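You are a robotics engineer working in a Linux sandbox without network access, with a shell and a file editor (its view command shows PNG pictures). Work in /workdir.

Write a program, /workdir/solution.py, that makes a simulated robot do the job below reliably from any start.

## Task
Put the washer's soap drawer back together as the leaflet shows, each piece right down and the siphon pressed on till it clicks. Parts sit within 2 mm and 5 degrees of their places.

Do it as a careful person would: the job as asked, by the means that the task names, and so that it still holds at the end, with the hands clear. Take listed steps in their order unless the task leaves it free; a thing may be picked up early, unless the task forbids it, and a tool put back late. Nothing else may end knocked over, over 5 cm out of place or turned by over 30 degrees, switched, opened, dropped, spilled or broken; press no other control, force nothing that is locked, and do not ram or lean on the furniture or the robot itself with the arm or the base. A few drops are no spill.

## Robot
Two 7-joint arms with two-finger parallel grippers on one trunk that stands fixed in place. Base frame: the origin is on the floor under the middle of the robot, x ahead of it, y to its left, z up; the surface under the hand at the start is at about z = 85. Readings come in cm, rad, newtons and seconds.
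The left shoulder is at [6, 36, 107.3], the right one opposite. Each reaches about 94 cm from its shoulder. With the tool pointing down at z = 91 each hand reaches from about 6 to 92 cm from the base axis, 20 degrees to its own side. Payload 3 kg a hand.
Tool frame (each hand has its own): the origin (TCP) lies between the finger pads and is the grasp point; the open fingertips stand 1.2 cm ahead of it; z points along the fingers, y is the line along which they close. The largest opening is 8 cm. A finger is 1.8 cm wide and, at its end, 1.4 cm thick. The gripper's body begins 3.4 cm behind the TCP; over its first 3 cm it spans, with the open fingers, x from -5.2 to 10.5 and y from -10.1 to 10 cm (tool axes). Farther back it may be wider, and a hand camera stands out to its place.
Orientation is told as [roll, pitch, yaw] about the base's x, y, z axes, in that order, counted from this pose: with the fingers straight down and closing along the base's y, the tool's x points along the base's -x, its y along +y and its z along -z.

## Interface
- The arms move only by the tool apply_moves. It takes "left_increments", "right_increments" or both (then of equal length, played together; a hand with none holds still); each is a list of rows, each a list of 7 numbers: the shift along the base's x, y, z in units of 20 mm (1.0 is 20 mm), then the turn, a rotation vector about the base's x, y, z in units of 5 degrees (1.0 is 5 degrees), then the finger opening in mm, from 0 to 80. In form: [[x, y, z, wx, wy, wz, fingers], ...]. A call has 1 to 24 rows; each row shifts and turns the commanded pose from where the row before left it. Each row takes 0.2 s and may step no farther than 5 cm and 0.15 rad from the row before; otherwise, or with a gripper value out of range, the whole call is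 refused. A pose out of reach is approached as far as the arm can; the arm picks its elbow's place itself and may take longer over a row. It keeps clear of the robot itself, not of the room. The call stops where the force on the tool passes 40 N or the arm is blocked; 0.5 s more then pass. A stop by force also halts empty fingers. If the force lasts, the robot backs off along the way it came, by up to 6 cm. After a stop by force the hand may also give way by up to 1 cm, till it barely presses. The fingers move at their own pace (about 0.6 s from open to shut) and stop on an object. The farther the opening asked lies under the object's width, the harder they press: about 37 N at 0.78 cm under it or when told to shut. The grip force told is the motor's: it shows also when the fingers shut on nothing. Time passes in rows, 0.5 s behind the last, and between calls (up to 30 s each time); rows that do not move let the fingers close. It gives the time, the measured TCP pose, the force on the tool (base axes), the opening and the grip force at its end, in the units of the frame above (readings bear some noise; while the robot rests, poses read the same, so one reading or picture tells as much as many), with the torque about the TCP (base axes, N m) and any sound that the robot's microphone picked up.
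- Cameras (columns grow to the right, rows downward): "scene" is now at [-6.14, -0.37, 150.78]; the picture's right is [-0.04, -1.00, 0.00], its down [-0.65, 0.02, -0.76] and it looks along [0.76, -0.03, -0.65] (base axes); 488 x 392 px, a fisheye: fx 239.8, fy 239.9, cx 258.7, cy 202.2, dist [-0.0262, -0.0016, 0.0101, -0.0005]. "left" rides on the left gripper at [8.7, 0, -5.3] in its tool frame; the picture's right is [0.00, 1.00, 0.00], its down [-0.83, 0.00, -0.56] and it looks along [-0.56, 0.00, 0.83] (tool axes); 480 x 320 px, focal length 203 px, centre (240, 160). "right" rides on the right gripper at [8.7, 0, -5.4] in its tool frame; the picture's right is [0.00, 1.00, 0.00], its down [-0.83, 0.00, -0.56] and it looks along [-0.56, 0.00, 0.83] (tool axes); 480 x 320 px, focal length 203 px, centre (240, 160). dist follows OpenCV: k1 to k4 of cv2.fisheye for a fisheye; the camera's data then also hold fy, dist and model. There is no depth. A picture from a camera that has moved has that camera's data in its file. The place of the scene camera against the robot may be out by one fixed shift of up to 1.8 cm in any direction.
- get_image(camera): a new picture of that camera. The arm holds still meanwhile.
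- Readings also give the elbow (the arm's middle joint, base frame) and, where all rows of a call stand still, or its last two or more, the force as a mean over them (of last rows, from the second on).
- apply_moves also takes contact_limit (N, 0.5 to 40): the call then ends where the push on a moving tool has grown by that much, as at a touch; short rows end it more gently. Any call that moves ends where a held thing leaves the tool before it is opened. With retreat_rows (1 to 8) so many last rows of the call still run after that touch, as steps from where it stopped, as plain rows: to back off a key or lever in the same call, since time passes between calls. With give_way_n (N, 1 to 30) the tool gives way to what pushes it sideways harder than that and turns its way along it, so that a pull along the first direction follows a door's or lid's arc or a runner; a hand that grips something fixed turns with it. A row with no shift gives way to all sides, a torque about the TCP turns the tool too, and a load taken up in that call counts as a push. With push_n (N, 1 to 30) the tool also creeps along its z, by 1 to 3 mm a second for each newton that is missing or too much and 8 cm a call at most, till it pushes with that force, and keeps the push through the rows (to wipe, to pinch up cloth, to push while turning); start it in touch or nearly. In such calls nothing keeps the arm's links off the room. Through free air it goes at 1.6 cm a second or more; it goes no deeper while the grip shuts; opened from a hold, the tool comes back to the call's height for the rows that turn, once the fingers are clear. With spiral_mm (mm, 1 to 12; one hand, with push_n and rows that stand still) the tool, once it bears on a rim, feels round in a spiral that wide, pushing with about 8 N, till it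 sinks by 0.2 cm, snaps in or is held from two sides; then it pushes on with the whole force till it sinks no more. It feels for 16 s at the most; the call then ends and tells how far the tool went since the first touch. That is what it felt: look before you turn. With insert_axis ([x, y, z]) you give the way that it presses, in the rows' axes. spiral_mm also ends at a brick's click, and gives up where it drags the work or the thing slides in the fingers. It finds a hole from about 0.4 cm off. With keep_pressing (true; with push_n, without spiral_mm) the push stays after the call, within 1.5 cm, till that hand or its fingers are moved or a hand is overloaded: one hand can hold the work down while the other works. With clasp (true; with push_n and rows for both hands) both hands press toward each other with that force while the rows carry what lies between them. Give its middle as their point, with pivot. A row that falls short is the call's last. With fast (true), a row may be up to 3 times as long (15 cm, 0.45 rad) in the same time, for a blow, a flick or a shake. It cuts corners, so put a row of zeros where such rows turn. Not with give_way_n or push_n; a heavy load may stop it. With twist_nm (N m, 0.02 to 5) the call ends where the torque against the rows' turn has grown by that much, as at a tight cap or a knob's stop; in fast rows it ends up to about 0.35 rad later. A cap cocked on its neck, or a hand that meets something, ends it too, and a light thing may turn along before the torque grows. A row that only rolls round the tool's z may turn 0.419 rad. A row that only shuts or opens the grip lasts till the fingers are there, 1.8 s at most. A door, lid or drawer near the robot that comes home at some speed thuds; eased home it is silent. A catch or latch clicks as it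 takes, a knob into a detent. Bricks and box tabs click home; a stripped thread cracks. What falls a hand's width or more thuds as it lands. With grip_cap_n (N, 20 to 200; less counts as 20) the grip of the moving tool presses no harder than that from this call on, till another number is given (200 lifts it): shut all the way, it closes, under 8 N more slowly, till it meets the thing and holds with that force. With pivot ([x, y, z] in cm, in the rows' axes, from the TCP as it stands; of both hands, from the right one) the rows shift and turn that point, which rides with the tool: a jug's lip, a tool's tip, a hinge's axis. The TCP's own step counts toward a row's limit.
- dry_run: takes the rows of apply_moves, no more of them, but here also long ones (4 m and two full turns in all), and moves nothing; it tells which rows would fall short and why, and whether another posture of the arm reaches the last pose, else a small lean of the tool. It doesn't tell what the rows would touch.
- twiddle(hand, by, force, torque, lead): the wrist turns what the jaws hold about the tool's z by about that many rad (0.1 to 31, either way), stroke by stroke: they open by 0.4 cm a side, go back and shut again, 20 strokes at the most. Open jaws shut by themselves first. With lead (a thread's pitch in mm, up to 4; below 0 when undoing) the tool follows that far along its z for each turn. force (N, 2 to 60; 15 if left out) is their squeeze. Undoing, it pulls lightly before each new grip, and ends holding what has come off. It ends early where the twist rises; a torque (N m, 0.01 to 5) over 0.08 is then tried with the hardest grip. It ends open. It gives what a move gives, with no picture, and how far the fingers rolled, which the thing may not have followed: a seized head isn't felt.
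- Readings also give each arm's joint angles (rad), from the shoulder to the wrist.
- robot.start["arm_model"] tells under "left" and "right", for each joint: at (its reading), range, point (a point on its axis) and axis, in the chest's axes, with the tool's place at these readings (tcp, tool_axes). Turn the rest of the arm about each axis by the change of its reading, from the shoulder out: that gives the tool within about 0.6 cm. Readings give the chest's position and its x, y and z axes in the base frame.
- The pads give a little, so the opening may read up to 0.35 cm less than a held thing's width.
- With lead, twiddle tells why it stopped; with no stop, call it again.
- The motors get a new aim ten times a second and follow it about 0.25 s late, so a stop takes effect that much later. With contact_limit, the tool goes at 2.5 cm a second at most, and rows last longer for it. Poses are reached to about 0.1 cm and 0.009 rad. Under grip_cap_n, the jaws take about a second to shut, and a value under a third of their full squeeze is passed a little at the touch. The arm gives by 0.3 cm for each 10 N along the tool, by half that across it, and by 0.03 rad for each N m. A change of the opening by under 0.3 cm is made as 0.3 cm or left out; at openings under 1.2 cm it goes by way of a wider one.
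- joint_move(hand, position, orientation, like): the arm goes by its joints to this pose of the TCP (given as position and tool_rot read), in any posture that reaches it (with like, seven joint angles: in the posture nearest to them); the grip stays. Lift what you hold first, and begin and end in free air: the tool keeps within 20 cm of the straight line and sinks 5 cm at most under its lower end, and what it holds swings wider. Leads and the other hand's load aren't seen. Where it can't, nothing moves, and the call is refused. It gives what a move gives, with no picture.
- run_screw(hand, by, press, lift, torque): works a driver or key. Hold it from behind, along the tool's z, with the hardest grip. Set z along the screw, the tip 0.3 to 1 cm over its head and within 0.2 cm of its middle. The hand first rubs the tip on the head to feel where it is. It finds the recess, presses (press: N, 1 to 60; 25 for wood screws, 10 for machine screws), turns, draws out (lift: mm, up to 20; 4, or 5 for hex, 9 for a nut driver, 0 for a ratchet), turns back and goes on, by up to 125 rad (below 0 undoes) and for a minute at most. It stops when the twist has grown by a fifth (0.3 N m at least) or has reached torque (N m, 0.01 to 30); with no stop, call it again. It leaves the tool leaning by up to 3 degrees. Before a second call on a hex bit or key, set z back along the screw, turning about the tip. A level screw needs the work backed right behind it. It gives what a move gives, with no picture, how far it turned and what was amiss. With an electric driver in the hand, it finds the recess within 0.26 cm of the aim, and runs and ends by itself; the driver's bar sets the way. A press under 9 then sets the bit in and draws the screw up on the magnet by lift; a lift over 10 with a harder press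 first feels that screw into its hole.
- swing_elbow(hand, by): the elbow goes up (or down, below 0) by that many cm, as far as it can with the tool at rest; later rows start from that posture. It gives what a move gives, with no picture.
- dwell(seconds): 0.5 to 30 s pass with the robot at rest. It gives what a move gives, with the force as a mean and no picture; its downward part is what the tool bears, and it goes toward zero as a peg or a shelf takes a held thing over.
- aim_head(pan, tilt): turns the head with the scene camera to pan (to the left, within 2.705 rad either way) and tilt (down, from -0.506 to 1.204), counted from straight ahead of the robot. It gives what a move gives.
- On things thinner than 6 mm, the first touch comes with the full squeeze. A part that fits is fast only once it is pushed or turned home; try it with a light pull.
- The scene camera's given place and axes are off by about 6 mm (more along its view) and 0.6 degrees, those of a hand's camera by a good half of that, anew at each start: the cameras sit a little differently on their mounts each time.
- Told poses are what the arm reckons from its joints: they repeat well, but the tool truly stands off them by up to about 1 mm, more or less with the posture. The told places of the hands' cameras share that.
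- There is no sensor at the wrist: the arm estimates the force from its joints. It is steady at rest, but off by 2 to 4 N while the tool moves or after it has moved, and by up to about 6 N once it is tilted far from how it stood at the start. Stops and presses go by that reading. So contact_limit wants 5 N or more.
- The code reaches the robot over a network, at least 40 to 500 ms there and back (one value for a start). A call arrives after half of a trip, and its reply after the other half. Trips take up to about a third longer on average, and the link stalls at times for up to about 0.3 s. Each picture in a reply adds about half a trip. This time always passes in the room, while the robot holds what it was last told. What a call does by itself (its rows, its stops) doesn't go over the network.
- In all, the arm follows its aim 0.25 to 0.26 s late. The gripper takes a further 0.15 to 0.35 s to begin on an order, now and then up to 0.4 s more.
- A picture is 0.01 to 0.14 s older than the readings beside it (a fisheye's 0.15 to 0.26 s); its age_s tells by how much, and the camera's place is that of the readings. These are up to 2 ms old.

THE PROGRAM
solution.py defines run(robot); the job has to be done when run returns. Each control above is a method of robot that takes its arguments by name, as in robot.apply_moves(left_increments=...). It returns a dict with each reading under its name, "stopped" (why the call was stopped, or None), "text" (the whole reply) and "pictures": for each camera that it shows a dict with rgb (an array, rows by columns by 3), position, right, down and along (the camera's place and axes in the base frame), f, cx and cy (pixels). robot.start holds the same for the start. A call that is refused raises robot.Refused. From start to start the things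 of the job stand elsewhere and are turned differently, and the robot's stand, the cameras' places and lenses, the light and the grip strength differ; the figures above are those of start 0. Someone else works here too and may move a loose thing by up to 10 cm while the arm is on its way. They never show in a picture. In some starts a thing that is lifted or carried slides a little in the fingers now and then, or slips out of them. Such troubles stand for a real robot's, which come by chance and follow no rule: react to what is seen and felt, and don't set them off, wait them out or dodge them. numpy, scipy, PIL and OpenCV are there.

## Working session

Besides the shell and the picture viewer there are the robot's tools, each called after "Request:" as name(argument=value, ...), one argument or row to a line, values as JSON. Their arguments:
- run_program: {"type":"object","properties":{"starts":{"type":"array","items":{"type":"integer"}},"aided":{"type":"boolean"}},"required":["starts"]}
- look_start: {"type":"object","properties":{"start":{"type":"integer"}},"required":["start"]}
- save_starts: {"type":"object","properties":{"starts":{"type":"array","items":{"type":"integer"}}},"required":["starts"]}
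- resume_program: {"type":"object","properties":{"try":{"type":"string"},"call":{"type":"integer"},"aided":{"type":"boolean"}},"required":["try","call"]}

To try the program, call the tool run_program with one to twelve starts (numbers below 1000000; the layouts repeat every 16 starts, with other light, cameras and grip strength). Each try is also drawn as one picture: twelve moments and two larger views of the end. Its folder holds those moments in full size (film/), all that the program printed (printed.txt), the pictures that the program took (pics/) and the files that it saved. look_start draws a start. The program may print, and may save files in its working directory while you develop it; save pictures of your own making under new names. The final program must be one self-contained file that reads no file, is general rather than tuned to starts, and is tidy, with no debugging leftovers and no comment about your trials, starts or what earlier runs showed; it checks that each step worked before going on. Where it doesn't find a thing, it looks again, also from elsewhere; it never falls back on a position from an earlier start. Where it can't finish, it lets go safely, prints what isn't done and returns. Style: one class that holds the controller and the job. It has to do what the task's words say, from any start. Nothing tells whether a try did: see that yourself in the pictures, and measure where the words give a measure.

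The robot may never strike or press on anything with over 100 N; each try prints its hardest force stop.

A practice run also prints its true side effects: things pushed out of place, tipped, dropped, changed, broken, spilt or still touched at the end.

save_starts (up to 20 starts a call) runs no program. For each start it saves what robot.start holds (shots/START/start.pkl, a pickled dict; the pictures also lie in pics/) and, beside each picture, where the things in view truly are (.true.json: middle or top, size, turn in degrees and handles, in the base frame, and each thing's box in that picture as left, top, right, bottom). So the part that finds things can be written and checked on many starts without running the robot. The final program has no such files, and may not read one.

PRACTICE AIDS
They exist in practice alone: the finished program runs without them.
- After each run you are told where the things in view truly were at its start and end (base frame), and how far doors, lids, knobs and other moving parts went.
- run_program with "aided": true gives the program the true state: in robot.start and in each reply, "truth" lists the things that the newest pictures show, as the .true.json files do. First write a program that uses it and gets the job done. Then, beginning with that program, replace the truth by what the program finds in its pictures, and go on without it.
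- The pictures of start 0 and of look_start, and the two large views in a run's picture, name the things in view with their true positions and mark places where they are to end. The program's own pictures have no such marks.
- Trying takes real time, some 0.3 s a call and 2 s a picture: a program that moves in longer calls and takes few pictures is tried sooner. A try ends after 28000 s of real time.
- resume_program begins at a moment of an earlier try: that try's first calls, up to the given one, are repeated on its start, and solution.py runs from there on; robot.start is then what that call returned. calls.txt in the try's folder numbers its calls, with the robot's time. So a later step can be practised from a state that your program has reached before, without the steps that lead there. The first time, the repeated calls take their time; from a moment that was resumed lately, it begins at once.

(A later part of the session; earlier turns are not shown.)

```bash
cd /workdir && cat src/a_geo.py
```

```text
"""Puts a washer's soap drawer back together with two arms and their cameras.

Lengths are in cm and poses are 4 x 4 matrices. Every piece has a model made of convex solids,
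with its origin at the middle of its foot and its axes as they lie in the finished drawer. The
models are fitted to the edges in the pictures, and they also keep the hands clear of things.
"""
from collections import Counter
from itertools import chain, islice, product
from types import SimpleNamespace as Record

import cv2
import numpy as np
from scipy.ndimage import gaussian_filter, gaussian_filter1d
from scipy.optimize import differential_evolution
from scipy.spatial import ConvexHull
from scipy.spatial.transform import Rotation


# ---------------------------------------------------------------------------- geometry

X, Y, Z = np.eye(3)


def shift(x=0.0, y=0.0, z=0.0):
    pose = np.eye(4)
    pose[:3, 3] = x, y, z
    return pose


def twist(six):
    """The pose given by a shift and a rotation vector in rad."""
    pose = shift(*six[:3])
    pose[:3, :3] = cv2.Rodrigues(np.array(six[3:], float))[0]
    return pose


def turn(x=0.0, y=0.0, z=0.0):
    """The pose given by a rotation vector in degrees."""
    return twist(np.radians([0, 0, 0, x, y, z]))


def axes(y, z, origin=(0, 0, 0)):
    """The pose that has these y and z axes."""
    pose = shift(*origin)
    pose[:3, :3] = np.column_stack([np.cross(y, z), y, z])
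    return pose


def inverse(pose):
    return np.linalg.inv(pose)


def carry(pose, points):
    return np.asarray(points, float) @ pose[:3, :3].T + pose[:3, 3]


def unit(vectors):
    return vectors / np.maximum(np.linalg.norm(vectors, axis=-1, keepdims=True), 1e-9)


def rotation_vector(pose):
    return Rotation.from_matrix(pose[:3, :3]).as_rotvec()


def heading(vector):
    return np.degrees(np.arctan2(vector[1], vector[0]))


def wrapped(degrees):
    return (degrees + 180) % 360 - 180


def turn_about(point, x=0.0, y=0.0, z=0.0):
    return shift(*point) @ turn(x, y, z) @ shift(*np.negative(point))


def levelled(pose, height):
    """The pose of a thing that stands flat at this height."""
    return shift(*pose[:2, 3], height) @ turn(z=heading(pose[:3, 0]))


def half_turned(pose, middle):
    """The pose turned by 180 degrees about the vertical through a point of its own."""
    return turn_about(carry(pose, middle), z=180) @ pose


def backed_off(tool, distance):
    """A tool pose raised as nearly straight up as a thing between the fingers allows."""
    return shift(*distance * unit(Z - tool[2, 1] * tool[:3, 1])) @ tool


def ramp(value, low, high):
    return np.clip((value - low) / (high - low), 0, 1)


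def spread(start, end, spacing=0.5):
    """Evenly spaced points on a line, and the line's direction at each."""
    start, end = np.array(start, float), np.array(end, float)
    count = max(1, round(np.linalg.norm(end - start) / spacing))
    points = start + (np.arange(count)[:, None] + 0.5) / count * (end - start)
    return points, np.tile(unit(end - start), (count, 1))


def box(xs, ys, zs, bevel=0.0, pose=np.eye(4)):
    """A solid, given by its corners and by the pose that they are counted from."""
    corners = np.array(list(product(xs, ys, zs)), float)
    if bevel:
        inward = bevel * np.sign(corners.mean(0) - corners)
        corners = np.vstack([corners + inward * (1 - np.eye(3)[k]) for k in range(3)])
    return corners, pose


def ring(radius, z, count=24):
    angles = np.arange(count) * 2 * np.pi / count
    return np.column_stack([radius * np.cos(angles), radius * np.sin(angles), np.full(count, z)])


def rod(radius, low, high, bevel=0.08):
    rings = [ring(radius - bevel, low), ring(radius, low + bevel),
             ring(radius, high - bevel), ring(radius - bevel, high)]
    return np.vstack(rings), np.eye(4)


def boxes_round(solids):
    """The bounding boxes of solids, as their poses and their half sizes."""
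    frames = [pose @ shift(*(points.min(0) + points.max(0)) / 2) for points, pose in solids]
    return np.array(frames), np.array([np.ptp(points, axis=0) / 2 for points, _ in solids])


def placed(pose, boxes):
    return pose @ boxes[0], boxes[1]


def joined(groups):
    groups = [(np.zeros((0, 4, 4)), np.zeros((0, 3)))] + list(groups)
    return tuple(np.concatenate(column) for column in zip(*groups))


def clearance(first, second):
    """How far two sets of boxes are apart at least, by separating axes; below 0 they overlap."""
    (frames_a, half_a), (frames_b, half_b) = first, second
    if not len(half_a) or not len(half_b):
        return np.inf
    relative = np.linalg.inv(frames_a)[:, None] @ frames_b[None]
    rot, offset = relative[..., :3, :3], relative[..., :3, 3]
    by_a = abs(offset) - half_a[:, None] - np.einsum("nmij,mj->nmi", abs(rot), half_b)
    by_b = (abs(np.einsum("nmij,nmi->nmj", rot, offset)) - half_b[None]
            - np.einsum("nmij,ni->nmj", abs(rot), half_a))
    apart = np.maximum(by_a.max(2), by_b.max(2))
    a, b = np.nonzero(apart < 2.0)
    if len(a):
        rot, offset = rot[a, b], offset[a, b]
        lines = np.cross(np.eye(3)[None, :, None], rot.transpose(0, 2, 1)[:, None])
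        lines = lines.reshape(-1, 9, 3)
        length = np.linalg.norm(lines, axis=2)
        by_edges = (abs(lines @ offset[..., None]) - abs(lines) @ half_a[a, :, None]
                    - abs(lines @ rot) @ half_b[b, :, None])[..., 0] / np.maximum(length, 1e-6)
        apart[a, b] = np.maximum(apart[a, b], np.where(length > 0.01, by_edges, -np.inf).max(1))
    return apart.min()


def in_the_way(boxes, eye, points, beyond=False):
    """Which rays from the eye meet a box before their point, or also beyond it."""
    rays = (points - eye).astype(np.float32)
    end = np.inf if beyond else 1 - 0.25 / np.linalg.norm(rays, axis=1)
    met = np.zeros(len(points), bool)
    for frame, half in zip(*boxes):
        rot = frame[:3, :3].astype(np.float32)
        start = (eye - frame[:3, 3]) @ rot
        pace = 1 / (rot.T @ rays.T + 1e-12)
        middle, span = -start[:, None] * pace, half[:, None] * abs(pace)
        enter, leave = (middle - span).max(0), (middle + span).min(0)
        met |= (enter < leave) & (enter < end) & (leave > 0)
    return met


def pierces(hulls, eye, points):
    """Which endless rays from the eye through the points meet one of these convex solids."""
    met = np.zeros(len(points), bool)
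    for planes in hulls:
        pace = (points - eye) @ planes[:, :3].T
        at = -(planes[:, :3] @ eye + planes[:, 3]) / np.where(pace == 0, 1e-12, pace)
        enter = np.where(pace < 0, at, 0).max(1)
        met |= enter < np.where(pace >= 0, at, np.inf).min(1)
    return met


# ---------------------------------------------------------------------------- models

# The robot: the side of each arm, and the hand in its tool frame.
SIDES = {"left": 1, "right": -1}
OTHER = {"left": "right", "right": "left"}
DOWN = turn(y=180)
FINGER = boxes_round([box((-0.9, 0.9), (0, 1.45), (-0.5, 1.2)), box((-1, 1), (0.8, 2.05), (-1.4, -0.5)),
                      box((-1.1, 1.1), (1, 2.65), (-3.6, -1.4))])
PALM = boxes_round([box((-2, 2), (-9.4, 9.4), (-4.6, -3.45)), box((-2.3, 2.3), (-10.1, 10.1), (-10.5, -4.4)),
                    box((-1.25, 1.25), (-1.5, 1.5), (-1.25, 1.25), pose=shift(9.2, 0, -6.6) @ turn(y=-34)),
                    box((2, 8.5), (-1.4, 1.4), (-10, -7)), box((-5.3, -2), (-2, 2), (-8.2, -4.2)),
                    box((-4.6, 4.6), (-4.6, 4.6), (-27, -9.5)), box((4, 9.5), (-4, 4), (-19, -12.5))])
WIDE_OPEN, NEARLY_SHUT = 8.0, 1.3
FINGERTIP = box((-0.9, 0.9), (0, 1.45), (1.2,))[0]


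def fingers(gap):
    return joined(placed(turn(z=way) @ shift(y=gap / 2), FINGER) for way in (0, 180))


def hand_boxes(pose, gap):
    return placed(pose, joined([fingers(gap), PALM]))


def gripping(pose, width):
    """The boxes of a hand whose fingers open and shut round a thing that wide."""
    return joined([hand_boxes(pose, min(width + 1.8, WIDE_OPEN)), placed(pose, fingers(width))])


def model(colour, solids, rests, lines=(), hole=None, bulk=None, grasps=(), leeway=2.0, **more):
    """A thing's solids and the points on its edges, each with the normals of its two faces.

    rests: the ways it can lie, each a turn and the height of its most telling cross section.
    lines: thin marks on it, each from a point to a point, and 1 if light or -1 if dark.
    hole: the middle, radius and depth of a round hole through a plate.
    bulk: the solids that stand for it when room is reckoned, if not its own.
    leeway: the room that it is given while it is carried.
    """
    hulls, edges = [], []
    for points, _ in solids:
        hull = ConvexHull(points)
        hulls.append(np.unique(hull.equations.round(6), axis=0))
        for face, neighbours in enumerate(hull.neighbors):
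            for other in neighbours[neighbours > face]:
                normals = hull.equations[[face, other], :3]
                if normals[0] @ normals[1] < 0.9999:
                    ends = points[np.intersect1d(hull.simplices[face], hull.simplices[other])]
                    if np.linalg.norm(ends[0] - ends[1]) > 0.19:
                        edges += [(*spot, normals, False) for spot in zip(*spread(*ends))]
    if hole:
        middle, radius, depth = hole
        for way, up in product(ring(1.0, 0.0), (-1, 1)):
            edges.append((middle + radius * way + up * depth / 2 * Z, np.cross(Z, way),
                          np.array([-way, up * Z]), True))
    points, along, normals, inner = map(np.array, zip(*edges))
    marks = [(*spot, sign) for start, end, sign in lines for spot in zip(*spread(start, end, 0.4))]
    boxes, corners = boxes_round(bulk or solids), np.vstack([corners for corners, _ in solids])
    return Record(colour=colour, hulls=hulls, boxes=boxes, rests=rests, corners=corners,
                  middle=(corners.min(0) + corners.max(0)) / 2, leeway=leeway,
                  points=points, along=along, normals=normals, inner=inner,
                  marks=[np.array(column) for column in zip(*marks)],
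                  grasps=[grasp for grasp in grasps if grasp.width < WIDE_OPEN - 0.5
                          and clearance(placed(grasp.pose, PALM), boxes) > 0.4], **more)


def pinches(tip, closing, approach, width, leans, cost=0.0, final=False, on_ground=False):
    """Grasps whose fingertips reach to tip, leaning about the closing line, both ways round.

    final: the piece can be fitted when held so. on_ground: the fingertips may touch the table."""
    grasps = []
    for lean, way in product(leans, (1, -1)):
        base = axes(way * np.array(closing), approach, tip)
        sin, cos = np.sin(np.radians(lean)), np.cos(np.radians(lean))
        pose = base @ shift(-0.35 * sin, 0, -1.2 * cos - 0.9 * abs(sin)) @ turn(y=lean)
        grasps.append(Record(pose=pose, width=width, final=final, on_ground=on_ground, cost=cost, becomes=None))
    return grasps


def askew(grasps, axis, angles):
    """Grasps for tight places: turned about an axis, so that the jaws swing the piece into line."""
    return [Record(pose=turn_about(carry(grasp.pose, 0.35 * Z), *way * angle * axis) @ grasp.pose,
                   width=grasp.width / np.cos(np.radians(angle)) + 1.8 * np.tan(np.radians(angle)),
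                   final=False, on_ground=grasp.on_ground, cost=grasp.cost + 2 + angle / 10, becomes=grasp)
            for grasp, angle, way in product(grasps, angles, (1, -1))]


LEANS = (0, -10, 10, -20, 20, -30, 30)
WIDE_LEANS = (0, -15, 15, -30, 30, -42, 42)
FEW_LEANS = (0, -25, 25)


def rim_pinches(rim, normal, width):
    """Grasps by the faces of a flat piece, from points of its rim that come with the way out there."""
    grasps = []
    for (edge, out), depth in product(rim, (1.4, 0.8)):
        straight = pinches(edge - depth * out, normal, -out, width, WIDE_LEANS, 3.5 - 1.5 * depth, final=out[2] > 0)
        grasps += straight + askew(straight[:2], np.cross(out, normal), (20, 40))
    return grasps


def plate(colour, width, slot, holder):
    """The gate or the divider: a flat piece with a tab, which goes into its slot either way round."""
    grasps = pinches((0, 0, 4.9), Y, -Z, 0.3, LEANS, final=True)
    for side in (1, -1):
        grasps += pinches((0, 0.1 * side, 1.3), X, side * Y, width, (0,), on_ground=True)
        for z, closing, across in ((2.2, X, width), (3.3, Z, 6.6)):
            for leans, cost in (((0,), 2), ((-18, 18), 4), ((-32, 32), 7)):
                straight = pinches((0, 0.1 * side, z), closing, side * Y, across, leans, cost, on_ground=True)
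                grasps += straight + askew(straight, Y, (15, 30))
    rim = [((0, 0, 6.6), Z)] + [((x, 0, 0), -Z) for x in (-1.3, 1.3)]
    rim += [((side * width / 2, 0, z), side * X) for side, z in product((1, -1), (0.9, 3.5))]
    grasps += rim_pinches(rim, Y, 0.3)
    return model(colour, [box((-width / 2, width / 2), (-0.15, 0.15), (0, 4.45)),
                          box((-1.08, 1.08), (-0.15, 0.15), (4.45, 6.6))],
                 rests=[(turn(x=90), 0.25)], grasps=grasps, seat=shift(*slot, 0.4), entry=4.6,
                 arrivals=[turn(), turn(z=180)], holder=shift(*holder, 0))


def siphon():
    """When it lies, its x axis is taken to point down."""
    grasps = pinches((0, 0, 5.1), Y, -Z, 1.4, WIDE_LEANS[:5], final=True)
    for z, width, cost in ((1.1, 1.8, 0), (2.4, 1.8, 1), (5.7, 1.4, 1)):
        straight = pinches((0.65, 0, z), Y, X, width, WIDE_LEANS, cost)
        straight += pinches((0.3, 0, z), Y, X, width, (0,), cost + 1.5)
        grasps += straight + askew(straight, X, (15, 30, 45))
        for roll in (turn(z=-8), turn(z=8)):
            grasps += pinches(carry(roll, (0.38, 0, z)), roll[:3, 1], roll[:3, 0], width, WIDE_LEANS[:5], cost + 2)
    grasps += pinches((0.2, 0, 3.4), Z, X, 6.8, WIDE_LEANS, cost=1)
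    parts = (0.88, 0, 3.4), (0.68, 3.3, 6.8)
    bulk = [box((-0.95 * radius, 0.95 * radius), (-0.4 * radius, 0.4 * radius), (low, high), pose=turn(z=spin))
            for (radius, low, high), spin in product(parts, (0, 60, 120))]
    return model("blue", [rod(*part) for part in parts], [(turn(y=90), 0.9), (turn(), 3.0)], bulk=bulk,
                 grasps=grasps, seat=shift(3.0, -7.2, 0.6), entry=3.0,
                 arrivals=[turn(z=spin) for spin in range(0, 360, 15)])


def cover():
    """It may droop in the fingers. It may arrive with its near edge first, and fall flat when let go."""
    grasps = pinches((0, 2.2, 1.1), X, -Z, 0.8, LEANS, final=True)
    grasps += pinches((0, 2.25, 1.35), Y, -Z, 3.3, LEANS, cost=1.5)
    for y in (-3.2, 3.2):
        grasps += pinches((0, y, 0.15), X, -Z, 5.1, LEANS, cost=2)
        for roll in (turn(y=-22), turn(y=22)):
            grasps += pinches(carry(shift(0, y, 0.45) @ roll, 0.85 * Z), roll[:3, 0], roll[:3, 2], 4.8,
                              WIDE_LEANS[:5], cost=2, on_ground=True)
    rim = [((2.55 * side, y, 0.45), side * X) for side, y in product((1, -1), (-3.3, 0, 3.3))]
    rim += [((x, 4.75 * side, 0.45), side * Y) for side, x in product((1, -1), (-1.5, 1.5))]
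    grasps += rim_pinches(rim, Z, 0.75)
    solids = [box((-2.55, 2.55), (-4.75, 4.75), (0.62, 0.84)), box((-1.9, 1.9), (-3.9, 4.3), (0, 0.62)),
              box((-2.23, 2.23), (-3.8, 4.5), (0.2, 0.62)), box((-1.68, 1.68), (-4.55, 4.75), (0.2, 0.62)),
              box((-0.4, 0.4), (0.6, 3.9), (0.8, 2.47), bevel=0.08)]
    rests = [(turn(), 0.8), (turn(y=180 - 37), 1.5), (turn(y=180 + 37), 1.5), (turn(x=197), 1.5)]
    return model("blue", solids, rests, hole=(np.array([0, -1.96, 0.73]), 0.83, 0.22),
                 grasps=grasps, seat=shift(3.0, -5.25, 4.38), entry=2.4, leeway=3.5,
                 arrivals=[turn_about((-2.3, 0, 0.62), y=-tilt) for tilt in (0, 4, 7, 10)])


def front():
    """It slides down on the shell's flange, by the rails on its back."""
    grasps = []
    for x in (0, -1.2, 1.2, -2.5, 2.5, -4.5, 4.5):
        straight = pinches((x, 0, 5.6), Y, -Z, 1.6, LEANS, cost=abs(x) / 3, final=True)
        shallow = pinches((x, 0, 6.05), Y, -Z, 1.6, (0,), cost=abs(x) / 3 + 1, final=True)
        grasps += straight + shallow + askew(straight[:2], X, (8,)) + askew(shallow, X, (15, 22))
    for x in (-4.5, -2.0, 2.0, 4.5):
        for y, approach, cost in ((0.6, Y, 0), (0.15, Y, 1.5), (-0.9, -Y, 0), (-0.2, -Y, 1.5)):
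            grasps += pinches((x, y, 3.5), Z, approach, 7.0, FEW_LEANS, cost + abs(x) / 4)
        grasps += pinches((x, 0, 1.7), Y, Z, 1.6, FEW_LEANS, cost=2)
        grasps += pinches((0.8 * x, -0.88, 5.02), Z, Y, 0.4, FEW_LEANS, cost=3 + abs(x) / 4)  # by the ledge
    solids = [box((-6.8, 6.8), (-0.8, 0.8), (0, 7), bevel=0.22),
              box((-6.6, -5.6), (-1.5, -0.7), (0, 5)), box((5.6, 6.6), (-1.5, -0.7), (0, 5)),
              box((-6.6, 6.6), (-1.5, -0.7), (4.85, 5.2))]
    return model("white", solids, [(turn(), 6.5), (turn(x=90), 2.0), (turn(x=-90), 1.4)],
                 grasps=grasps, seat=shift(0, 10.85, 0.15), entry=4.85, arrivals=[turn()])


def shell():
    """The drawer's body, with the siphon's post and the ribs of the two slots."""
    solids = [box((x - 0.1, x + 0.1), (-9.8, 9.8), (0.13, 5)) for x in (-5.37, 0.6, 5.37)]
    solids += [box((-5.4, 5.4), (-9.98, -9.8), (0.13, 5)), box((-6.09, 6.09), (9.8, 9.98), (0.15, 4.93)),
               box((-5.3, 5.3), (-9.8, 9.8), (0.15, 0.38)), box((2.6, 3.4), (-7.6, -6.8), (0.3, 3.5))]
    lines = [((x - 0.65, y, 0.4), (x + 0.65, y, 0.4), -1) for x, y in ((3.0, 4.98), (-2.4, 4.34), (-2.4, 3.65))]
    lines.append(((0.56, -9, 4.97), (0.56, 9, 4.97), 1))
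    ribs = [box((x - 0.25, x + 0.25), (y - 0.55, y + 0.55), (0.3, 4.8))
            for x, y in ((-5.05, -3.5), (0.25, -3.5), (0.95, 0), (5.05, 0))]
    grasps = pinches((-2.4, 9.89, 3.9), Y, -Z, 0.2, FEW_LEANS) + pinches((-5.37, 3.5, 3.9), X, -Z, 0.2, FEW_LEANS)
    return model("white", solids, [(turn(), 4.9)], lines, bulk=solids + ribs, grasps=grasps)


MODELS = {
    "mat": model("green", [box((-9.3, 9.3), (-27.8, 27.8), (-0.05, 0))], [(turn(), 0.02)]),
    "shell": shell(),
    "gate": plate("blue", 5.5, slot=(-2.4, -3.5), holder=(-5.2, 15.5)),
    "divider": plate("grey", 4.35, slot=(3.0, 0.0), holder=(3.3, 15.5)),
    "siphon": siphon(),
    "cover": cover(),
    "front": front(),
}
ORDER = ("gate", "divider", "siphon", "cover", "front")

# The workplace, counted from the middle of the kit board's mat.
TABLE_HEIGHT = 85.0
BOARD_HEIGHT = 1.1
PASSING_HEIGHT = 8.5
CARRYING_HEIGHTS = (2.2, 3.6, 7.1)
GROUND = boxes_round([box((-60, 60), (-90, 90), (-9, -BOARD_HEIGHT)),
                      box((-9.5, 9.5), (-28, 28), (-9, 0))])
LEAFLET = boxes_round([box((0, 0.6), (-7, 35), (0, 30.6), pose=shift(10.3, 0, -1.1) @ turn(y=14.8)),
                       box((10.2, 22.5), (-7, 35), (-1.1, -0.7))])
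OFF_TABLE = boxes_round([box((-200, -36), (-200, 200), (-2, -BOARD_HEIGHT))])
HOLDERS = boxes_round([box((x - 1.7, x + 1.7), (15.5 + y - 0.35, 15.5 + y + 0.35), (0, 1.4))
                       for x, y in product((-5.2, 3.3), (-0.55, 0.55))])
KEEP_OUT = boxes_round([box((26, 60), (-90, 90), (-2, 60)),      # shelf and machines along the wall
                        box((21.4, 26), (-45, -22), (-2, 16)),    # the cleaner
                        box((19.4, 22), (-45, -22), (-2, 6)),     # its knobs
                        box((21.4, 26), (-16.5, 90), (5, 36)),    # the press, and all behind the leaflet
                        box((19.8, 26), (-19, -7), (-2, 2.3)),    # the press's foot
                        box((-2, 29), (-2.2, 2.2), (-2.2, 2.2),   # the press's lever
                            pose=shift(13, -16, 36.4) @ turn(y=39)),
                        box((16, 60), (-90, -45), (-2, 23)),      # till
                        box((-9, 4), (-90, -45), (-2, 2)),        # button tray
                        box((-8, -1), (30.7, 43.5), (-2, 3.2)),   # brush
                        box((-10, 60), (48, 90), (-2, 4)),        # soap and scale
                        box((16, 60), (37, 90), (-2, 20))])       # printer

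HOVER = 6.5        # how far short of a grasp the hand stops to look
LOOKING_GAP = 4.0  # the least opening with which the fingers leave the view free
FULL_PUSH = 31.0   # newtons
FITTING_WINDING = 150.0  # degrees; past that the wrist is too near its stop to lower a piece straight
WOUND_SHOULDER = 1.65, 2.5  # rad of the first joint, past which an empty and a laden arm are unwound
GLIMPSED, FOUND, SURE = 0.2, 0.35, 0.6  # shares of a thing's outline that the pictures bear out
HANDOVER_COST, FAILURE_COST, UNFIT = 4.0, 2.0, 100.0
AMISS = 0.5  # how far from its seat a piece has to be seen for the pictures to be sure of it
NUDGES = ((0, 0), (0, -0.13), (0, 0.13), (-0.15, 0), (0.15, 0), *product((-0.15, 0.15), (-0.13, 0.13)),
          (0, -0.25), (0, 0.25), (-0.28, 0), (0.28, 0))  # tried in turn where a piece catches
MISHAPS_PER_HOLD = MISSES_PER_PLACE = 3
STEPS_PER_PIECE = 48
```

```bash
cd /workdir && cat src/c_move.py; cat src/dev.py
```

```text
    # ------------------------------------------------------------------------ arms

    def tool(self, hand):
        pose = shift(*self.state[f"{hand}_position"])
        pose[:3, :3] = Rotation.from_euler("xyz", self.state[f"{hand}_tool_rot"]).as_matrix()
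        return pose @ DOWN

    def gap(self, hand):
        return self.state[f"{hand}_finger_gap"]

    def load(self, hand):
        return self.held if self.held and self.held.hand == hand else None

    def easy_yaw(self, hand, pose):
        """The tool's yaw with the wrist's last joint in the middle of its range."""
        return heading(pose[:3, 3] - self.shoulder[hand]) - 45 * SIDES[hand]

    def posture(self, hand, pose):
        """A tool pose as its position, its lean, and a yaw that does not pass the wrist's stop."""
        axis = np.cross(pose[:3, 2], Z)
        lean = unit(axis) * np.degrees(np.arctan2(np.linalg.norm(axis), -pose[2, 2]))
        yaw, easy = heading(-(turn(*-lean) @ pose)[:3, 0]), self.easy_yaw(hand, pose)
        return np.r_[pose[:3, 3], lean[:2], easy + wrapped(yaw - easy)]

    def winding(self, hand, pose):
        """How many degrees the wrist's last joint is from the middle of its range."""
        return abs(self.posture(hand, pose)[5] - self.easy_yaw(hand, pose))

    def wrist(self, hand, pose):
        flange = carry(pose, -20.7 * Z)
        inward = self.shoulder[hand] - flange
        return flange + 8.8 * unit(inward - (inward @ pose[:3, 2]) * pose[:3, 2])

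    def strain(self, hand, pose, reserve=1.0):
        """How awkward a pose is for the arm; infinite if it is out of reach. Plans keep a reserve."""
        outward = self.wrist(hand, pose) - self.shoulder[hand]
        stretch, pointing = np.linalg.norm(outward), unit(outward) @ pose[:3, 2]
        if not 22 + 3 * reserve < stretch < 71.4 - reserve or pose[2, 2] > 0.4 - 0.2 * reserve:
            return np.inf
        wound = self.winding(hand, pose)
        if wound > 178 - 16 * reserve or pointing > 0.88 - 0.08 * reserve:
            return np.inf
        return (1.5 * ramp(stretch, 66, 70.5) + ramp(stretch, 42, 30) + 2 * ramp(wound, 90, 165)
                + 2 * ramp(pointing, 0.6, 0.8) + 3 * (1 + pose[2, 2]))

    @staticmethod
    def body(pose, gap, load=None):
        """The boxes of a hand and of what it carries."""
        carried = [placed(pose @ inverse(load.grasp.pose), MODELS[load.name].boxes)] if load else []
        return joined([hand_boxes(pose, gap)] + carried)

    def forearm(self, hand, pose):
        wrist = self.wrist(hand, pose)
        back = unit(self.shoulder[hand] + 25 * Z - wrist)
        return axes(unit(np.cross(Z, back)), back, wrist + 13 * back)[None], np.array([[5.5, 5.5, 19]])

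    def arm(self, hand, pose):
        """The boxes of a hand as it is now, and of its forearm, at a pose."""
        return joined([self.body(pose, self.gap(hand), self.load(hand)), self.forearm(hand, pose)])

    def ground(self):
        return placed(self.places["mat"], GROUND)

    def obstacles(self, without=()):
        return joined([self.beside_board(LEAFLET), self.beside_board(KEEP_OUT),
                       placed(self.places["mat"], HOLDERS), self.things(without)])

    def all_round(self, hand):
        """All that a moving hand has to keep clear of."""
        load, other = self.load(hand), OTHER[hand]
        return joined([self.obstacles([load.name] if load else []), self.ground(),
                       self.arm(other, self.tool(other))])

    def height(self, pose, gap, load=None):
        """How high the lowest part of a hand or its load is over the mat."""
        frames, halves = self.body(pose, gap, load)
        return (frames[:, 2, 3] - (abs(frames[:, 2, :3]) * halves).sum(1)).min() - self.places["mat"][2, 3]

    def lifted(self, pose, gap, load=None, height=PASSING_HEIGHT):
        """The pose raised, if need be, to a height: as a rule one that passes over anything on the board."""
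        return shift(z=max(height - self.height(pose, gap, load), 0)) @ pose

    def between(self, hand, start, end, step, eased=False):
        """Poses that lead from start to end, about step cm or 2 * step degrees apart."""
        start, end = self.posture(hand, start), self.posture(hand, end)
        change = end - start
        length = max(np.linalg.norm(change[:3]), (np.linalg.norm(change[3:5]) + abs(change[5])) / 1.7)
        count = int(length / step) + 1 + eased
        shares = np.arange(1, count + 1) / count
        if eased:
            shares = shares ** 2 * (3 - 2 * shares)
        return [shift(*six[:3]) @ turn(*six[3:5]) @ turn(z=six[5]) @ DOWN
                for six in start + shares[:, None] * change]

    def rows(self, hand, poses):
        steps = zip([self.aim[hand]] + poses, poses)
        return {f"{hand}_increments": [
            [*((end - start)[:3, 3] / 2).tolist(),
             *(np.degrees(rotation_vector(end @ inverse(start))) / 5).tolist(), 10.0 * self.opening[hand]]
            for start, end in steps]}

    def play(self, hand, poses, **options):
        """Leads a hand through poses, and returns why it stopped early, if it did."""
        for first in range(0, len(poses), 24):
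            part = poses[first:first + 24]
            self.state = self.robot.apply_moves(**self.rows(hand, part), **options)
            self.clicked |= bool(self.held) and self.held.name == "siphon" and "snap" in self.state["text"]
            stopped = self.state["stopped"] or ("out of reach" if "out of reach" in self.state["text"] else None)
            lag = inverse(part[-1]) @ self.tool(hand)
            give = 0.5 + 0.07 * np.linalg.norm(self.state[f"{hand}_force"])
            fell_short = np.linalg.norm(lag[:3, 3]) > give  # which a guarded move does not tell
            share = 1.0 if stopped or fell_short else 0.0 if "contact_limit" in options else 0.2
            self.aim[hand] = part[-1] @ twist(share * np.r_[lag[:3, 3], rotation_vector(lag)])
            self.check_hold()
            if stopped:
                return stopped
        return None

    def check_hold(self):
        """Follows the piece in the hand. When it has gone, the fingers part, so that it is not left caught."""
        if self.held:
            name, hand, grasp = self.held.name, self.held.hand, self.held.grasp
            self.places[name] = self.tool(hand) @ inverse(grasp.pose)
            if self.gap(hand) < 0.4 * grasp.width or f"({hand} hand): the held thing left" in self.state["text"]:
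                self.held = None
                self.lose(name)
                self.set_fingers(hand, min(self.gap(hand) + NEARLY_SHUT, WIDE_OPEN))
                raise RuntimeError(f"the {name} has slipped out of the fingers")

    def lose(self, name):
        self.last_seen[name] = carry(self.places.pop(name), MODELS[name].middle)
        self.direct.discard(name)

    def move(self, hand, goal, step=3.0):
        """A straight move through free air."""
        stopped = self.play(hand, self.between(hand, self.aim[hand], goal, step, eased=True))
        if stopped:
            raise RuntimeError(f"the {hand} hand was stopped: {stopped}")

    def feel(self, hand, goal, step=0.4, limit=8):
        """A slow straight move that ends at a touch; returns whether there was one."""
        return bool(self.play(hand, self.between(hand, self.aim[hand], goal, step), contact_limit=limit))

    def set_fingers(self, hand, opening):
        if opening != self.opening[hand]:
            self.opening[hand] = opening
            self.play(hand, [self.aim[hand]] * 4)

    def in_reach(self, hand, poses):
        poses = poses[::-1][::len(poses) // 24 + 1][::-1]
        return "fall short" not in self.robot.dry_run(**self.rows(hand, poses))["text"]

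    def detours(self, hand, goal):
        """The corners of ways to a goal, up, over and down: the shortest first, but a load is kept
        low, and from over the open shell, out of which it could hardly be picked."""
        start, gap, load, ways = self.aim[hand], self.gap(hand), self.load(hand), {}
        levels = [(height, 0) for height in CARRYING_HEIGHTS if load] + [(PASSING_HEIGHT, rise) for rise in (0, 4, 9)]
        for back, side, (height, rise) in product((0, 7, 10, 14, 22), (0, -7, 7) if load else (0,), levels):
            first, last = (self.lifted(pose, gap, load, height) for pose in (start, goal))
            beside, lane = shift(y=side) @ last, max(first[0, 3], last[0, 3]) - back
            drawn = [shift(min(lane - pose[0, 3], 0), 0, rise) @ pose for pose in (first, beside)]
            corners = [start]
            for corner in (first, *drawn, beside, last, goal):
                if not np.allclose(corner, corners[-1], atol=1e-3):
                    corners.append(corner)
            cost = 0.0
            for leg in zip(corners, corners[1:]):
                track = spread(*(corner[:3, 3] for corner in leg), 1.0)[0]
                cost += 3 + len(track)
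                if load:
                    cost += 0.12 * len(track) * sum(self.height(corner, gap, load) for corner in leg)
                    cost += 10 * (abs(carry(inverse(self.places["shell"]), track)[:, :2]) < (8, 13)).all(1).sum()
            ways[np.round(corners, 2).tobytes()] = cost, corners
        return [corners for _, corners in sorted(ways.values(), key=lambda way: way[0])]

    def paths(self, hand, goal):
        """Those ways to a goal that are within reach and clear of things, the roomy ones first."""
        others, narrow = self.all_round(hand), []
        leeway = MODELS[self.held.name].leeway if self.load(hand) else 2.0
        ends = [(pose[:3, 3], clearance(self.arm(hand, pose), others)) for pose in (self.aim[hand], goal)]
        for corners in self.detours(hand, goal) if ends[1][1] > -0.1 else ():
            poses = [pose for leg in zip(corners, corners[1:]) for pose in self.between(hand, *leg, 2.5)]
            strains = [self.strain(hand, pose, reserve=0) for pose in (self.aim[hand], *poses)]
            if np.inf in strains[np.isfinite(strains).argmax():]:  # it may start out of bounds, but not go there
                continue
            shortfall = 0.0
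            for pose in poses:
                wanted = min(leeway, *(0.8 * room + 0.15 * np.linalg.norm(pose[:3, 3] - end) for end, room in ends))
                room = clearance(self.arm(hand, pose), others)
                too_narrow = room < min(0.5, ends[0][1] - 0.35, ends[1][1] - 0.35)
                shortfall = np.inf if too_narrow else max(shortfall, wanted - room)
                if too_narrow:
                    break
            if shortfall == 0:
                yield corners[1:], poses
            elif shortfall < np.inf:
                narrow.append((shortfall, corners[1:], poses))
        yield from (entry[1:] for entry in sorted(narrow, key=lambda entry: entry[0]))

    def travel(self, hand, goal):
        """Takes a hand to a pose by a free path; returns whether there was one."""
        for corners, poses in islice(self.paths(hand, goal), 3):
            if not poses or self.in_reach(hand, poses):
                for corner in corners:
                    self.move(hand, corner, 2.2 if self.load(hand) else 3.0)
                return True
        return False

    def straighten(self, hand):
        """Raises a hand and sets it upright, which brings the wrist off its stops; returns whether it could."""
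        x, y, z, _, _, yaw = self.posture(hand, self.aim[hand])
        for ahead, rise, angle in product((0, -6, 6), (3, 9), (self.easy_yaw(hand, self.aim[hand]), yaw)):
            upright = self.lifted(shift(x + ahead, y, z) @ turn(z=angle) @ DOWN, self.gap(hand), self.load(hand))
            if self.travel(hand, shift(z=rise) @ upright):
                return True
        return False

    def go(self, hand, goal):
        if not (self.travel(hand, goal) or self.straighten(hand) and self.travel(hand, goal)):
            raise RuntimeError(f"the {hand} hand has no free way")

    def park(self, hand):
        """Takes an empty hand out of the way."""
        x, y, z = self.places["mat"][:3, 3]
        goal = shift(min(x - 20, 48), y + 42 * SIDES[hand], z + 20) @ DOWN
        if np.linalg.norm(self.posture(hand, goal) - self.posture(hand, self.aim[hand])) > 4:
            self.go(hand, goal)

    def untwist(self, hand):
        """Brings an arm whose shoulder has wound up back to its first posture, high over the free table."""
        x, y, z = self.places["mat"][:3, 3]
        goal = shift(min(x - 18, 52), y + 36 * SIDES[hand], z + 26) @ DOWN
        tries = hand, "untwist", bool(self.load(hand))
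        self.failed[tries] += 1
        if not self.load(OTHER[hand]) or np.linalg.norm((self.tool(OTHER[hand]) - goal)[:3, 3]) < 32:
            self.park(OTHER[hand])
        self.go(hand, goal)
        self.state = self.robot.joint_move(hand=hand, position=goal[:3, 3].tolist(), orientation=[0, 0, 0],
                                           like=self.robot.start[f"{hand}_joint angles"])
        self.aim[hand] = self.tool(hand)
        self.failed[tries] = 0
        self.check_hold()

    # ------------------------------------------------------------------------ looking

    def look(self, hand, points, distances, merit, room=3.0):
        """Takes a picture of points from the free viewpoint that has the most merit, if there is one.

        merit: a function of the direction and the distance of a view."""
        target, other, options = np.mean(points, axis=0), OTHER[hand], []
        for yaw, lean, distance in product(range(0, 360, 30), (25, 10, -5, -20, -35), distances):
            upright = turn(z=yaw) @ turn(y=lean) @ DOWN
            camera = upright @ self.lens[hand]
            pose = shift(*target - distance * camera[:3, 2] - camera[:3, 3]) @ upright
            effort = np.linalg.norm(self.posture(hand, pose) - self.posture(hand, self.aim[hand]))
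            cost = 0.15 * self.strain(hand, pose) + effort / 1000 - merit(camera[:3, 2], distance)
            if cost < np.inf:
                options.append((cost, pose))
        others, tried = self.all_round(hand), 0
        screens = joined([hand_boxes(self.tool(other), self.gap(other)), self.beside_board(LEAFLET)])
        for _, pose in sorted(options, key=lambda option: option[0]):
            eye = (pose @ self.lens[hand])[:3, 3]
            if (self.lifted(pose, self.gap(hand))[2, 3] - pose[2, 3] < 0.01
                    and in_the_way(screens, eye, np.array(points)).mean() < 0.35
                    and clearance(self.arm(hand, pose), others) > room):
                if self.travel(hand, pose):
                    return self.take_view(hand)
                tried += 1
                if tried > 5:
                    break
        return None

    def look_round(self, hand, target, count, distances, room=3.0):
        """Pictures of a place from directions that differ as much as they can."""
        views = []

        def merit(direction, distance):
            apart = [np.linalg.norm(direction - view.told[:3, 2]) for view in views]
            return 2 * min(apart + [0.9]) - distance / 30 - 3 * ramp(direction[2], -0.7, -0.2)

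        self.park(OTHER[hand])
        self.set_fingers(hand, WIDE_OPEN)
        while len(views) < count and (view := self.look(hand, [target], distances, merit, room)):
            views.append(view)
        return views



# ======== DEV ONLY ========
import pickle, time, traceback
NAMES = {"liquid gate": "gate", "drawer divider": "divider", "softener siphon": "siphon", "softener cover": "cover",
         "drawer front": "front", "soap drawer shell": "shell", "drawer kit board": "mat"}
CENTRE = {"gate": (0, 0, 3.3), "divider": (0, 0, 3.3), "siphon": (0, 0, 3.4), "cover": (0, 0, 1.25),
          "front": (0, -0.35, 3.5), "shell": (0, 0, 2.5), "mat": (0, 0, 0.15)}
RESUME = None
STAND = None
np.set_printoptions(precision=2, suppress=True, linewidth=200)


class Recorder:
    def __init__(self, robot):
        self.r, self.start, self.Refused = robot, robot.start, robot.Refused
        self.log, self.truth, self.n, self.snaps = [("start", {}, robot.start)], {}, 0, {}

    def __getattr__(self, name):
        def call(**k):
            o = getattr(self.r, name)(**k)
            self.n += 1
            self.log.append((name, k, o))
            for t in o.get("truth") or []:
                if t["name"] in NAMES:
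                    self.truth[NAMES[t["name"]]] = dict(t, n=self.n)
            if name == "dry_run" and "short" in o["text"]:
                print("   dry:", o["text"][:160].replace("\n", " "))
            if name == "apply_moves":
                extra = [l for l in o["text"].split("\n") if l.split(":")[0].split("_")[0] not in
                         ("time", "left", "right", "chest position", "chest axes", "head pan, tilt") and "allow a turn" not in l and l.strip()]
                h = "left" if "left_increments" in k else "right"
                if extra or "contact_limit" in k:
                    print(f"   #{self.n} {h} {o[h + '_position']} F{o[h + '_force']} gap {o[h + '_finger_gap']}", " | ".join(extra)[:170])
            return o
        return call


class Dev(DrawerJob):
    def versus(self, name, pose=None):
        pose = self.places.get(name) if pose is None else pose
        if pose is None:
            return f"{name}: unknown"
        c, t = carry(pose, CENTRE[name]), self.robot.truth.get(name)
        s = f"{name} {c} yaw {heading(-pose[:3, 1]):.1f} tilt {np.degrees(np.arccos(np.clip(pose[2, 2], -1, 1))):.1f}"
        if t:
            s += f" | err {c - t['centre']} yaw {t['yaw']} tilt {t['tilt']} age {self.robot.n - t['n']}"
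        return s

    def take_view(self, camera):
        view = super().take_view(camera)
        view.n = self.robot.n
        state = {k: v for k, v in vars(self).items() if k not in ("robot", "state", "survey")}
        self.robot.snaps[view.n] = pickle.dumps((camera, state, dict(self.state, pictures=None), dict(self.robot.truth)))
        return view

    def best_fit(self, name, poses, views, *a, **k):
        pose, agreement = super().best_fit(name, poses, views, *a, **k)
        print(f"   #{self.robot.n} fit {len(poses)}x{len(views)} {agreement:.2f}", self.versus(name, pose) if pose is not None else name)
        return pose, agreement

    def calibrate(self, views):
        super().calibrate(views)
        print("  mounts", {h: np.r_[e[:3], np.degrees(e[3:])] for h, e in self.mount_error.items()}, self.gain)
        for name in self.places:
            print("    ", self.versus(name), f"{self.agreement(name, self.places[name], views):.2f}")

    def measure_hold(self, views, with_shell):
        before = self.held.grasp.pose
        super().measure_hold(views, with_shell)
        d = inverse(self.held.grasp.pose) @ before
        print("   hold change", d[:3, 3], np.degrees(rotation_vector(d)), "|", self.versus(self.held.name))
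        if with_shell:
            print("        ", self.versus("shell"), f"{self.agreement('shell', self.places['shell'], views):.2f}")

    def pick(self, way):
        print(f"#{self.robot.n} t={self.state['time']:.0f} PICK {way.name} {way.hand} cost {way.cost:.1f} open {way.opening:.1f} w {way.grasp.width}",
              self.posture(way.hand, self.places[way.name] @ way.grasp.pose), "in piece", way.grasp.pose[:3, 3], way.grasp.pose[:3, 2])
        super().pick(way)

    def hand_over(self, second, meeting):
        print(f"#{self.robot.n} t={self.state['time']:.0f} HANDOVER", self.posture(self.held.hand, meeting @ self.held.grasp.pose),
              self.posture(OTHER[self.held.hand], meeting @ second.pose))
        super().hand_over(second, meeting)

    def insert(self, seat, opening):
        if STAGE and self.held.name == "front" and not hasattr(self, "staged"):
            self.staged, hand = True, self.held.hand
            print(f"#{self.robot.n} t={self.state['time']:.0f} CHAOS drop front at staged")
            self.park(OTHER[hand])
            self.go(hand, self.places["mat"] @ shift(0, 11.2, 2.0) @ turn(x=-30) @ self.held.grasp.pose)
            self.set_fingers(hand, 4.0)
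            self.move(hand, shift(z=5) @ self.aim[hand])
            self.set_fingers(hand, 0.0)
            self.play(hand, [self.aim[hand]] * 3)
        print(f"#{self.robot.n} t={self.state['time']:.0f} INSERT {self.held.name} {self.held.hand}", self.posture(self.held.hand, self.seat(self.held.name) @ seat @ self.held.grasp.pose), opening, f'tilt {np.degrees(np.arccos(min(seat[2,2],1))):.0f}')
        super().insert(seat, opening)

    def lower(self, hand, home, slack):
        n = self.robot.n
        r = super().lower(hand, home, slack)
        print(f"#{self.robot.n} LOWERED {r} calls {self.robot.n - n} off", (self.tool(hand) - home)[:3, 3])
        return r

    def lay_aside(self, *a, **k):
        print(f"#{self.robot.n} t={self.state['time']:.0f} ASIDE {self.held.name}")
        super().lay_aside(*a, **k)

    def slide(self, way):
        print(f"#{self.robot.n} t={self.state['time']:.0f} SLIDE {way.name} {way.hand} {way.slide} pressed {way.touch.pressed} open {way.touch.width}",
              self.posture(way.hand, way.touch.pose))
        super().slide(way)

    def draw_back(self):
        print(f"#{self.robot.n} t={self.state['time']:.0f} DRAWBACK", self.versus("shell"))
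        super().draw_back()
        print("   now", self.versus("shell"), "stand", self.stand[:3, 3])

    def untwist(self, hand):
        print(f"#{self.robot.n} t={self.state['time']:.0f} UNTWIST {hand}", np.degrees(self.state[f"{hand}_joint angles"]))
        super().untwist(hand)
        print("   now", np.degrees(self.state[f"{hand}_joint angles"]), self.state["text"][-200:].replace("\n", " "))

    def move(self, hand, goal, step=3.0):
        poses = self.between(hand, self.aim[hand], goal, step, eased=True)
        length = np.linalg.norm((goal - self.aim[hand])[:3, 3])
        if not hasattr(self, "dice"):
            self.dice, self.drops = np.random.default_rng(int(abs(self.robot.start["head pan, tilt"][0]) * 1e4)), []
        if (self.load(hand) and self.drops.count(self.held.name) < 1 and len(self.drops) < 3
                and self.dice.random() < CHAOS * length / 40):
            self.drops.append(self.held.name)
            self.play(hand, poses[:self.dice.integers(1, len(poses) + 1)])
            print(f"#{self.robot.n} t={self.state['time']:.0f} CHAOS drop {self.held.name} at", carry(inverse(self.places["mat"]), self.middle(self.held.name)))
            self.set_fingers(hand, min(self.held.grasp.width + 1.2, 8))
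            self.play(hand, [self.aim[hand]] * 3)
            self.set_fingers(hand, 0.0)
            self.play(hand, [self.aim[hand]] * 3)
        super().move(hand, goal, step)

    def search(self, name):
        print(f"#{self.robot.n} t={self.state['time']:.0f} SEARCH {name}")
        super().search(name)


def run(robot):
    import builtins
    rec = Recorder(robot)
    t0 = time.process_time()
    out, told = open("dev.txt", "w"), []

    def both(*a, **k):
        builtins.print(*a, file=out, flush=True)
        line = " ".join(map(str, a))
        if not line.startswith(("#", " ")) and line not in told:
            told.append(line)
            builtins.print(f"[{rec.n}]", line[:110] if "Traceback" not in line else line)
    globals()["print"] = both
    try:
        if RESUME:
            import base64
            rec.start, (cam, state, readings, rec.truth), rec.n = pickle.loads(base64.b64decode(RESUME))
            rec.log += rec.log[:1] * rec.n
            job = Dev(rec)
            vars(job).update(state, state=readings, failed=Counter(), survey=lambda *a: None, site=state.get("site", state["places"]["mat"]),
                             stand=state.get("stand", STAND))
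            job.run()
        else:
            Dev(rec).run()
    except Exception:
        print(traceback.format_exc())
    print("cpu", round(time.process_time() - t0), "calls", rec.n, "pictures", sum(l[0] == "get_image" for l in rec.log))
    if True:
        pickle.dump(rec.snaps, open("snaps.pkl", "wb"))
        slim = [(n, k, dict(o, pictures={c: dict(p, rgb=None) for c, p in (o.get("pictures") or {}).items()})) for n, k, o in rec.log]
        pickle.dump(slim, open("log.pkl", "wb"))
```

```bash
cd /workdir && sed -n 244,258p src/d_job.py; grep -n "def mismatch" -A16 src/b_see.py; grep -n "def tumbled" -A32 src/b_see.py; sed -n 1,45p src/b_see.py; cat ev.sh dv.sh; ls -d tries/045* 2>/dev/null | head -3; ls | head -80
```

```text
            cost, opening = self.stance(hand, name, pose, grasp, obstacles)
            tool, hold = pose @ grasp.pose, grasp.becomes or grasp
            shut, swung = placed(tool, fingers(hold.width)), placed(tool @ inverse(hold.pose), MODELS[name].boxes)
            if (cost < np.inf and clearance(shut, obstacles) > 0
                    and (hold is grasp or clearance(swung, obstacles) > -0.2)):
                cost += grasp.cost + FAILURE_COST * (self.failed[hand, id(grasp)] + self.failed[hand] / 2)
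                ways.append(Record(cost=cost, name=name, hand=hand, grasp=grasp, opening=opening))
        return sorted(ways, key=lambda way: way.cost)

    def route(self, name, pose, endings, without=()):
        """The way to take a piece up from which it is best brought home, or None."""
        best = np.inf, None
        for way in self.takings(name, pose, without):
            if way.cost < best[0]:
                hold = way.grasp.becomes or way.grasp
319:    def mismatch(name, pose, other):
320-        """How far the corners of a thing lie apart between two poses, at the most."""
321-        thing = MODELS[name]
322-        corners = np.outer([0, 6.8], Z) if name == "siphon" else thing.corners
323-        spins = (0, 180) if name in ("gate", "divider") else (0,)
324-        return min(np.linalg.norm(carry(pose @ turn(z=spin), corners) - carry(other, corners), axis=1).max()
325-                   for spin in spins)
326-
327-    @staticmethod
328-    def flipped(name, pose):
329-        """The poses that are easily taken for this one: turned half round about each of a piece's axes."""
330-        return [pose @ turn_about(MODELS[name].middle[2] * Z, *180 * axis) for axis in (X, Y, Z)]
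331-
332-    def best_fit(self, name, poses, views, spreads, frame=None, reaches=(9, 6, 4, 3, 2), outline_wanted=0):
333-        """Refines each of the poses, and returns the best with its agreement. That is less for a
334-        loose piece that would be sunk in the table or hang in the air."""
335-        best = None, 0.0
294:    def tumbled(self, name, views, middle, count=12):
295-        """Rough poses of a piece that may lean any way: those that best fill what has its colour."""
296-        thing, cell, shape = MODELS[name], 0.4, np.array([90, 90, 36])
297-        corner = np.r_[middle[:2] - cell * shape[:2] / 2, TABLE_HEIGHT - 2 * cell]
298-        spots = corner + cell * np.indices(shape).reshape(3, -1).T
299-        votes = np.nansum(self.matches(name, views, spots) - 0.6, axis=0) / len(views)
300-        space = np.where(spots[:, 2] > TABLE_HEIGHT - cell, votes, -0.4).reshape(shape)
301-        centres = np.argsort(-gaussian_filter(np.maximum(space, 0), 2.0), axis=None)[:1200]
302-        centres = np.column_stack(np.unravel_index(centres, shape))
303-        padded = np.pad(gaussian_filter(space, 0.6), 24, constant_values=-0.2)
304-        strides = np.array(padded.strides) // padded.itemsize
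305-        rim = (thing.points - thing.middle)[::len(thing.points) // 50]
306-        probes = np.vstack([rim - 0.3 * unit(rim), rim + 0.9 * unit(rim)])
307-        weights, found, poses = np.repeat([1.0, -0.7], len(rim)), [], []
308-        for rotation in Rotation.random(3000, random_state=0):
309-            offsets = np.rint(rotation.apply(probes) / cell).astype(int) @ strides
310-            scores = padded.take(((centres + 24) @ strides)[:, None] + offsets) @ weights
311-            found.append((scores.max(), corner + cell * centres[scores.argmax()], rotation))
312-        for _, centre, rotation in sorted(found, key=lambda entry: -entry[0]):
313-            pose = twist([*centre, *rotation.as_rotvec()]) @ shift(*-thing.middle)
314-            if len(poses) < count and all(self.mismatch(name, pose, other) > 2 for other in poses):
315-                poses.append(pose)
316-        return poses
317-
318-    @staticmethod
319-    def mismatch(name, pose, other):
320-        """How far the corners of a thing lie apart between two poses, at the most."""
321-        thing = MODELS[name]
322-        corners = np.outer([0, 6.8], Z) if name == "siphon" else thing.corners
323-        spins = (0, 180) if name in ("gate", "divider") else (0,)
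324-        return min(np.linalg.norm(carry(pose @ turn(z=spin), corners) - carry(other, corners), axis=1).max()
325-                   for spin in spins)
326-
class DrawerJob:
    """Finds the pieces, and fits them in the leaflet's order. A step that goes wrong raises
    RuntimeError, and the piece is then taken up again from wherever it is."""

    def __init__(self, robot):
        self.robot = robot
        self.state = robot.start
        self.aim = {hand: self.tool(hand) for hand in SIDES}
        self.opening = {hand: WIDE_OPEN for hand in SIDES}
        self.shoulder = {hand: np.add(robot.start["chest position"],
                                      robot.start["arm_model"][hand]["point"][0]) for hand in SIDES}
        self.lens = {hand: inverse(self.tool(hand)) @ self.told_camera(robot.start["pictures"][hand])
                     for hand in SIDES}
        self.mount_error = {hand: np.zeros(6) for hand in SIDES}
        self.gain = {}
        self.places = {}    # the poses of the things that lie about or sit in the drawer
        self.site = None    # the pose of the kit board's mat as the survey left it
        self.stand = None   # the same for the drawer's shell
        self.held = None    # the piece in a hand: its name, the hand, the grasp and the mishaps since
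        self.direct = set()  # the plates that are to go straight from their holders to their slots
        self.last_seen = {}
        self.failed = Counter()  # how often each hand, grasp or other move has been tried in vain
        self.misses = []    # the pieces that the fingers have missed since one was last moved
        self.doubted = []   # the pieces that a picture has missed in passing
        self.reserve = 1.0  # how much of the usual margin the plans keep
        self.clicked = False
        self.done = []

    # ------------------------------------------------------------------------ pictures

    @staticmethod
    def told_camera(picture):
        left, _, right = np.linalg.svd(np.column_stack([picture[k] for k in ("right", "down", "along")]))
        pose = shift(*picture["position"])
        pose[:3, :3] = left @ right
        return pose

    def take_view(self, camera):
        """A new picture, with all that is needed to project into it."""
        picture = self.robot.get_image(camera=camera)["pictures"][camera]
        hands = [hand_boxes(self.tool(hand), self.gap(hand)) if hand != camera
                 else placed(self.tool(hand), fingers(self.gap(hand))) for hand in SIDES]
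        view = Record(camera=camera, picture=picture, told=self.told_camera(picture),
                      error=np.zeros(6), hands=joined(hands))
        self.classify(view)
#!/bin/bash
# ev.sh RUN [starts...] : events only
r=$(printf "%03d" $1); shift
for d in ${@:-$(ls -d /workdir/runs/${r}_start* | sed 's/.*start//' | sort -n)}; do
  echo "== $d: $(grep -h 'PICK\|HANDOVER\|INSERT\|ASIDE\|SEARCH\|SLIDE\|UNTWIST\|CHAOS\|Setback\|Giving\|Not done\|together\|Error' /workdir/runs/${r}_start$d/dev.txt | sed -E -e 's/^#([0-9]+) t=[0-9]+ (PICK|INSERT|SLIDE) (...)[a-z]* (.).*/\1\2-\3-\4/' -e 's/^#([0-9]+) t=[0-9]+ CHAOS drop (...)[a-z]* at/\1DROP-\2/' -e 's/^#([0-9]+) t=[0-9]+ ([A-Z]+).*/\1\2/' -e 's/Setback: (the )?(.*)\./(\2)/' -e 's/PICK-/P/; s/INSERT-/I/; s/HANDOVER/HO/; s/The drawer is back together./DONE/; s/has slipped out of the fingers/slip/' | tr '\n' ' ' | sed 's/  */ /g' | cut -c1-${W:-700})"
done
#!/bin/bash
# dv.sh RUN START [from] [to]  : compact dev log
f=$(printf "/workdir/runs/%03d_start%d/dev.txt" $1 $2)
awk -v a=${3:-0} -v b=${4:-99999} '{ if (match($0,/#[0-9]+/)) n=substr($0,RSTART+1,RLENGTH-1)+0; if (n>=a && n<=b) print }' $f | sed -E -e 's/stopped in row ([0-9]*) \([a-z]* hand\): the force on the tool changed.*/TOUCH r\1/' -e 's/ age 0//' -e 's/ +/ /g; s/\[ /[/g; s/ \]/]/g' -e '/ fit |hold change|^ shell/s/\[[-0-9. ]*\] yaw/yaw/' -e 's/yaw /y/g; s/tilt /t/g; s/\| err/e/; s/hold change/hold/' | uniq | cut -c1-150
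base.py
build.sh
cal0.pkl
cal0.py
cand_035.py
cand_044.py
cand_045.py
chk43.py
cl.py
clean.py
dv.sh
e1.py
e2.py
e3.py
e4.py
e5.py
e6.py
ed.py
ev.sh
good_020.py
good_029.py
good_033.py
good_043.py
layouts.py
lg.py
meas.py
mont.py
off.py
p.py
pa1.txt
pa2.txt
pics
plan_after.txt
plan_before.txt
probe.py
probe1.py
q1.py
q2.py
q3.py
q4.py
q5.py
q6.py
q7.py
q8.py
res.py
rp.py
runs
sh.py
shape.py
shots
solution.py
src
src_v012
src_v015
src_v016
src_v017a
src_v019
src_v020
src_v029
src_v033
src_v035
src_v043
st324.pkl
start0
t1.py
t10.py
t11.py
t12.py
t13.py
t14.py
t15.py
t16.py
t17.py
t18.py
t19.py
t2.py
t20.py
t21.py
t22.py
```

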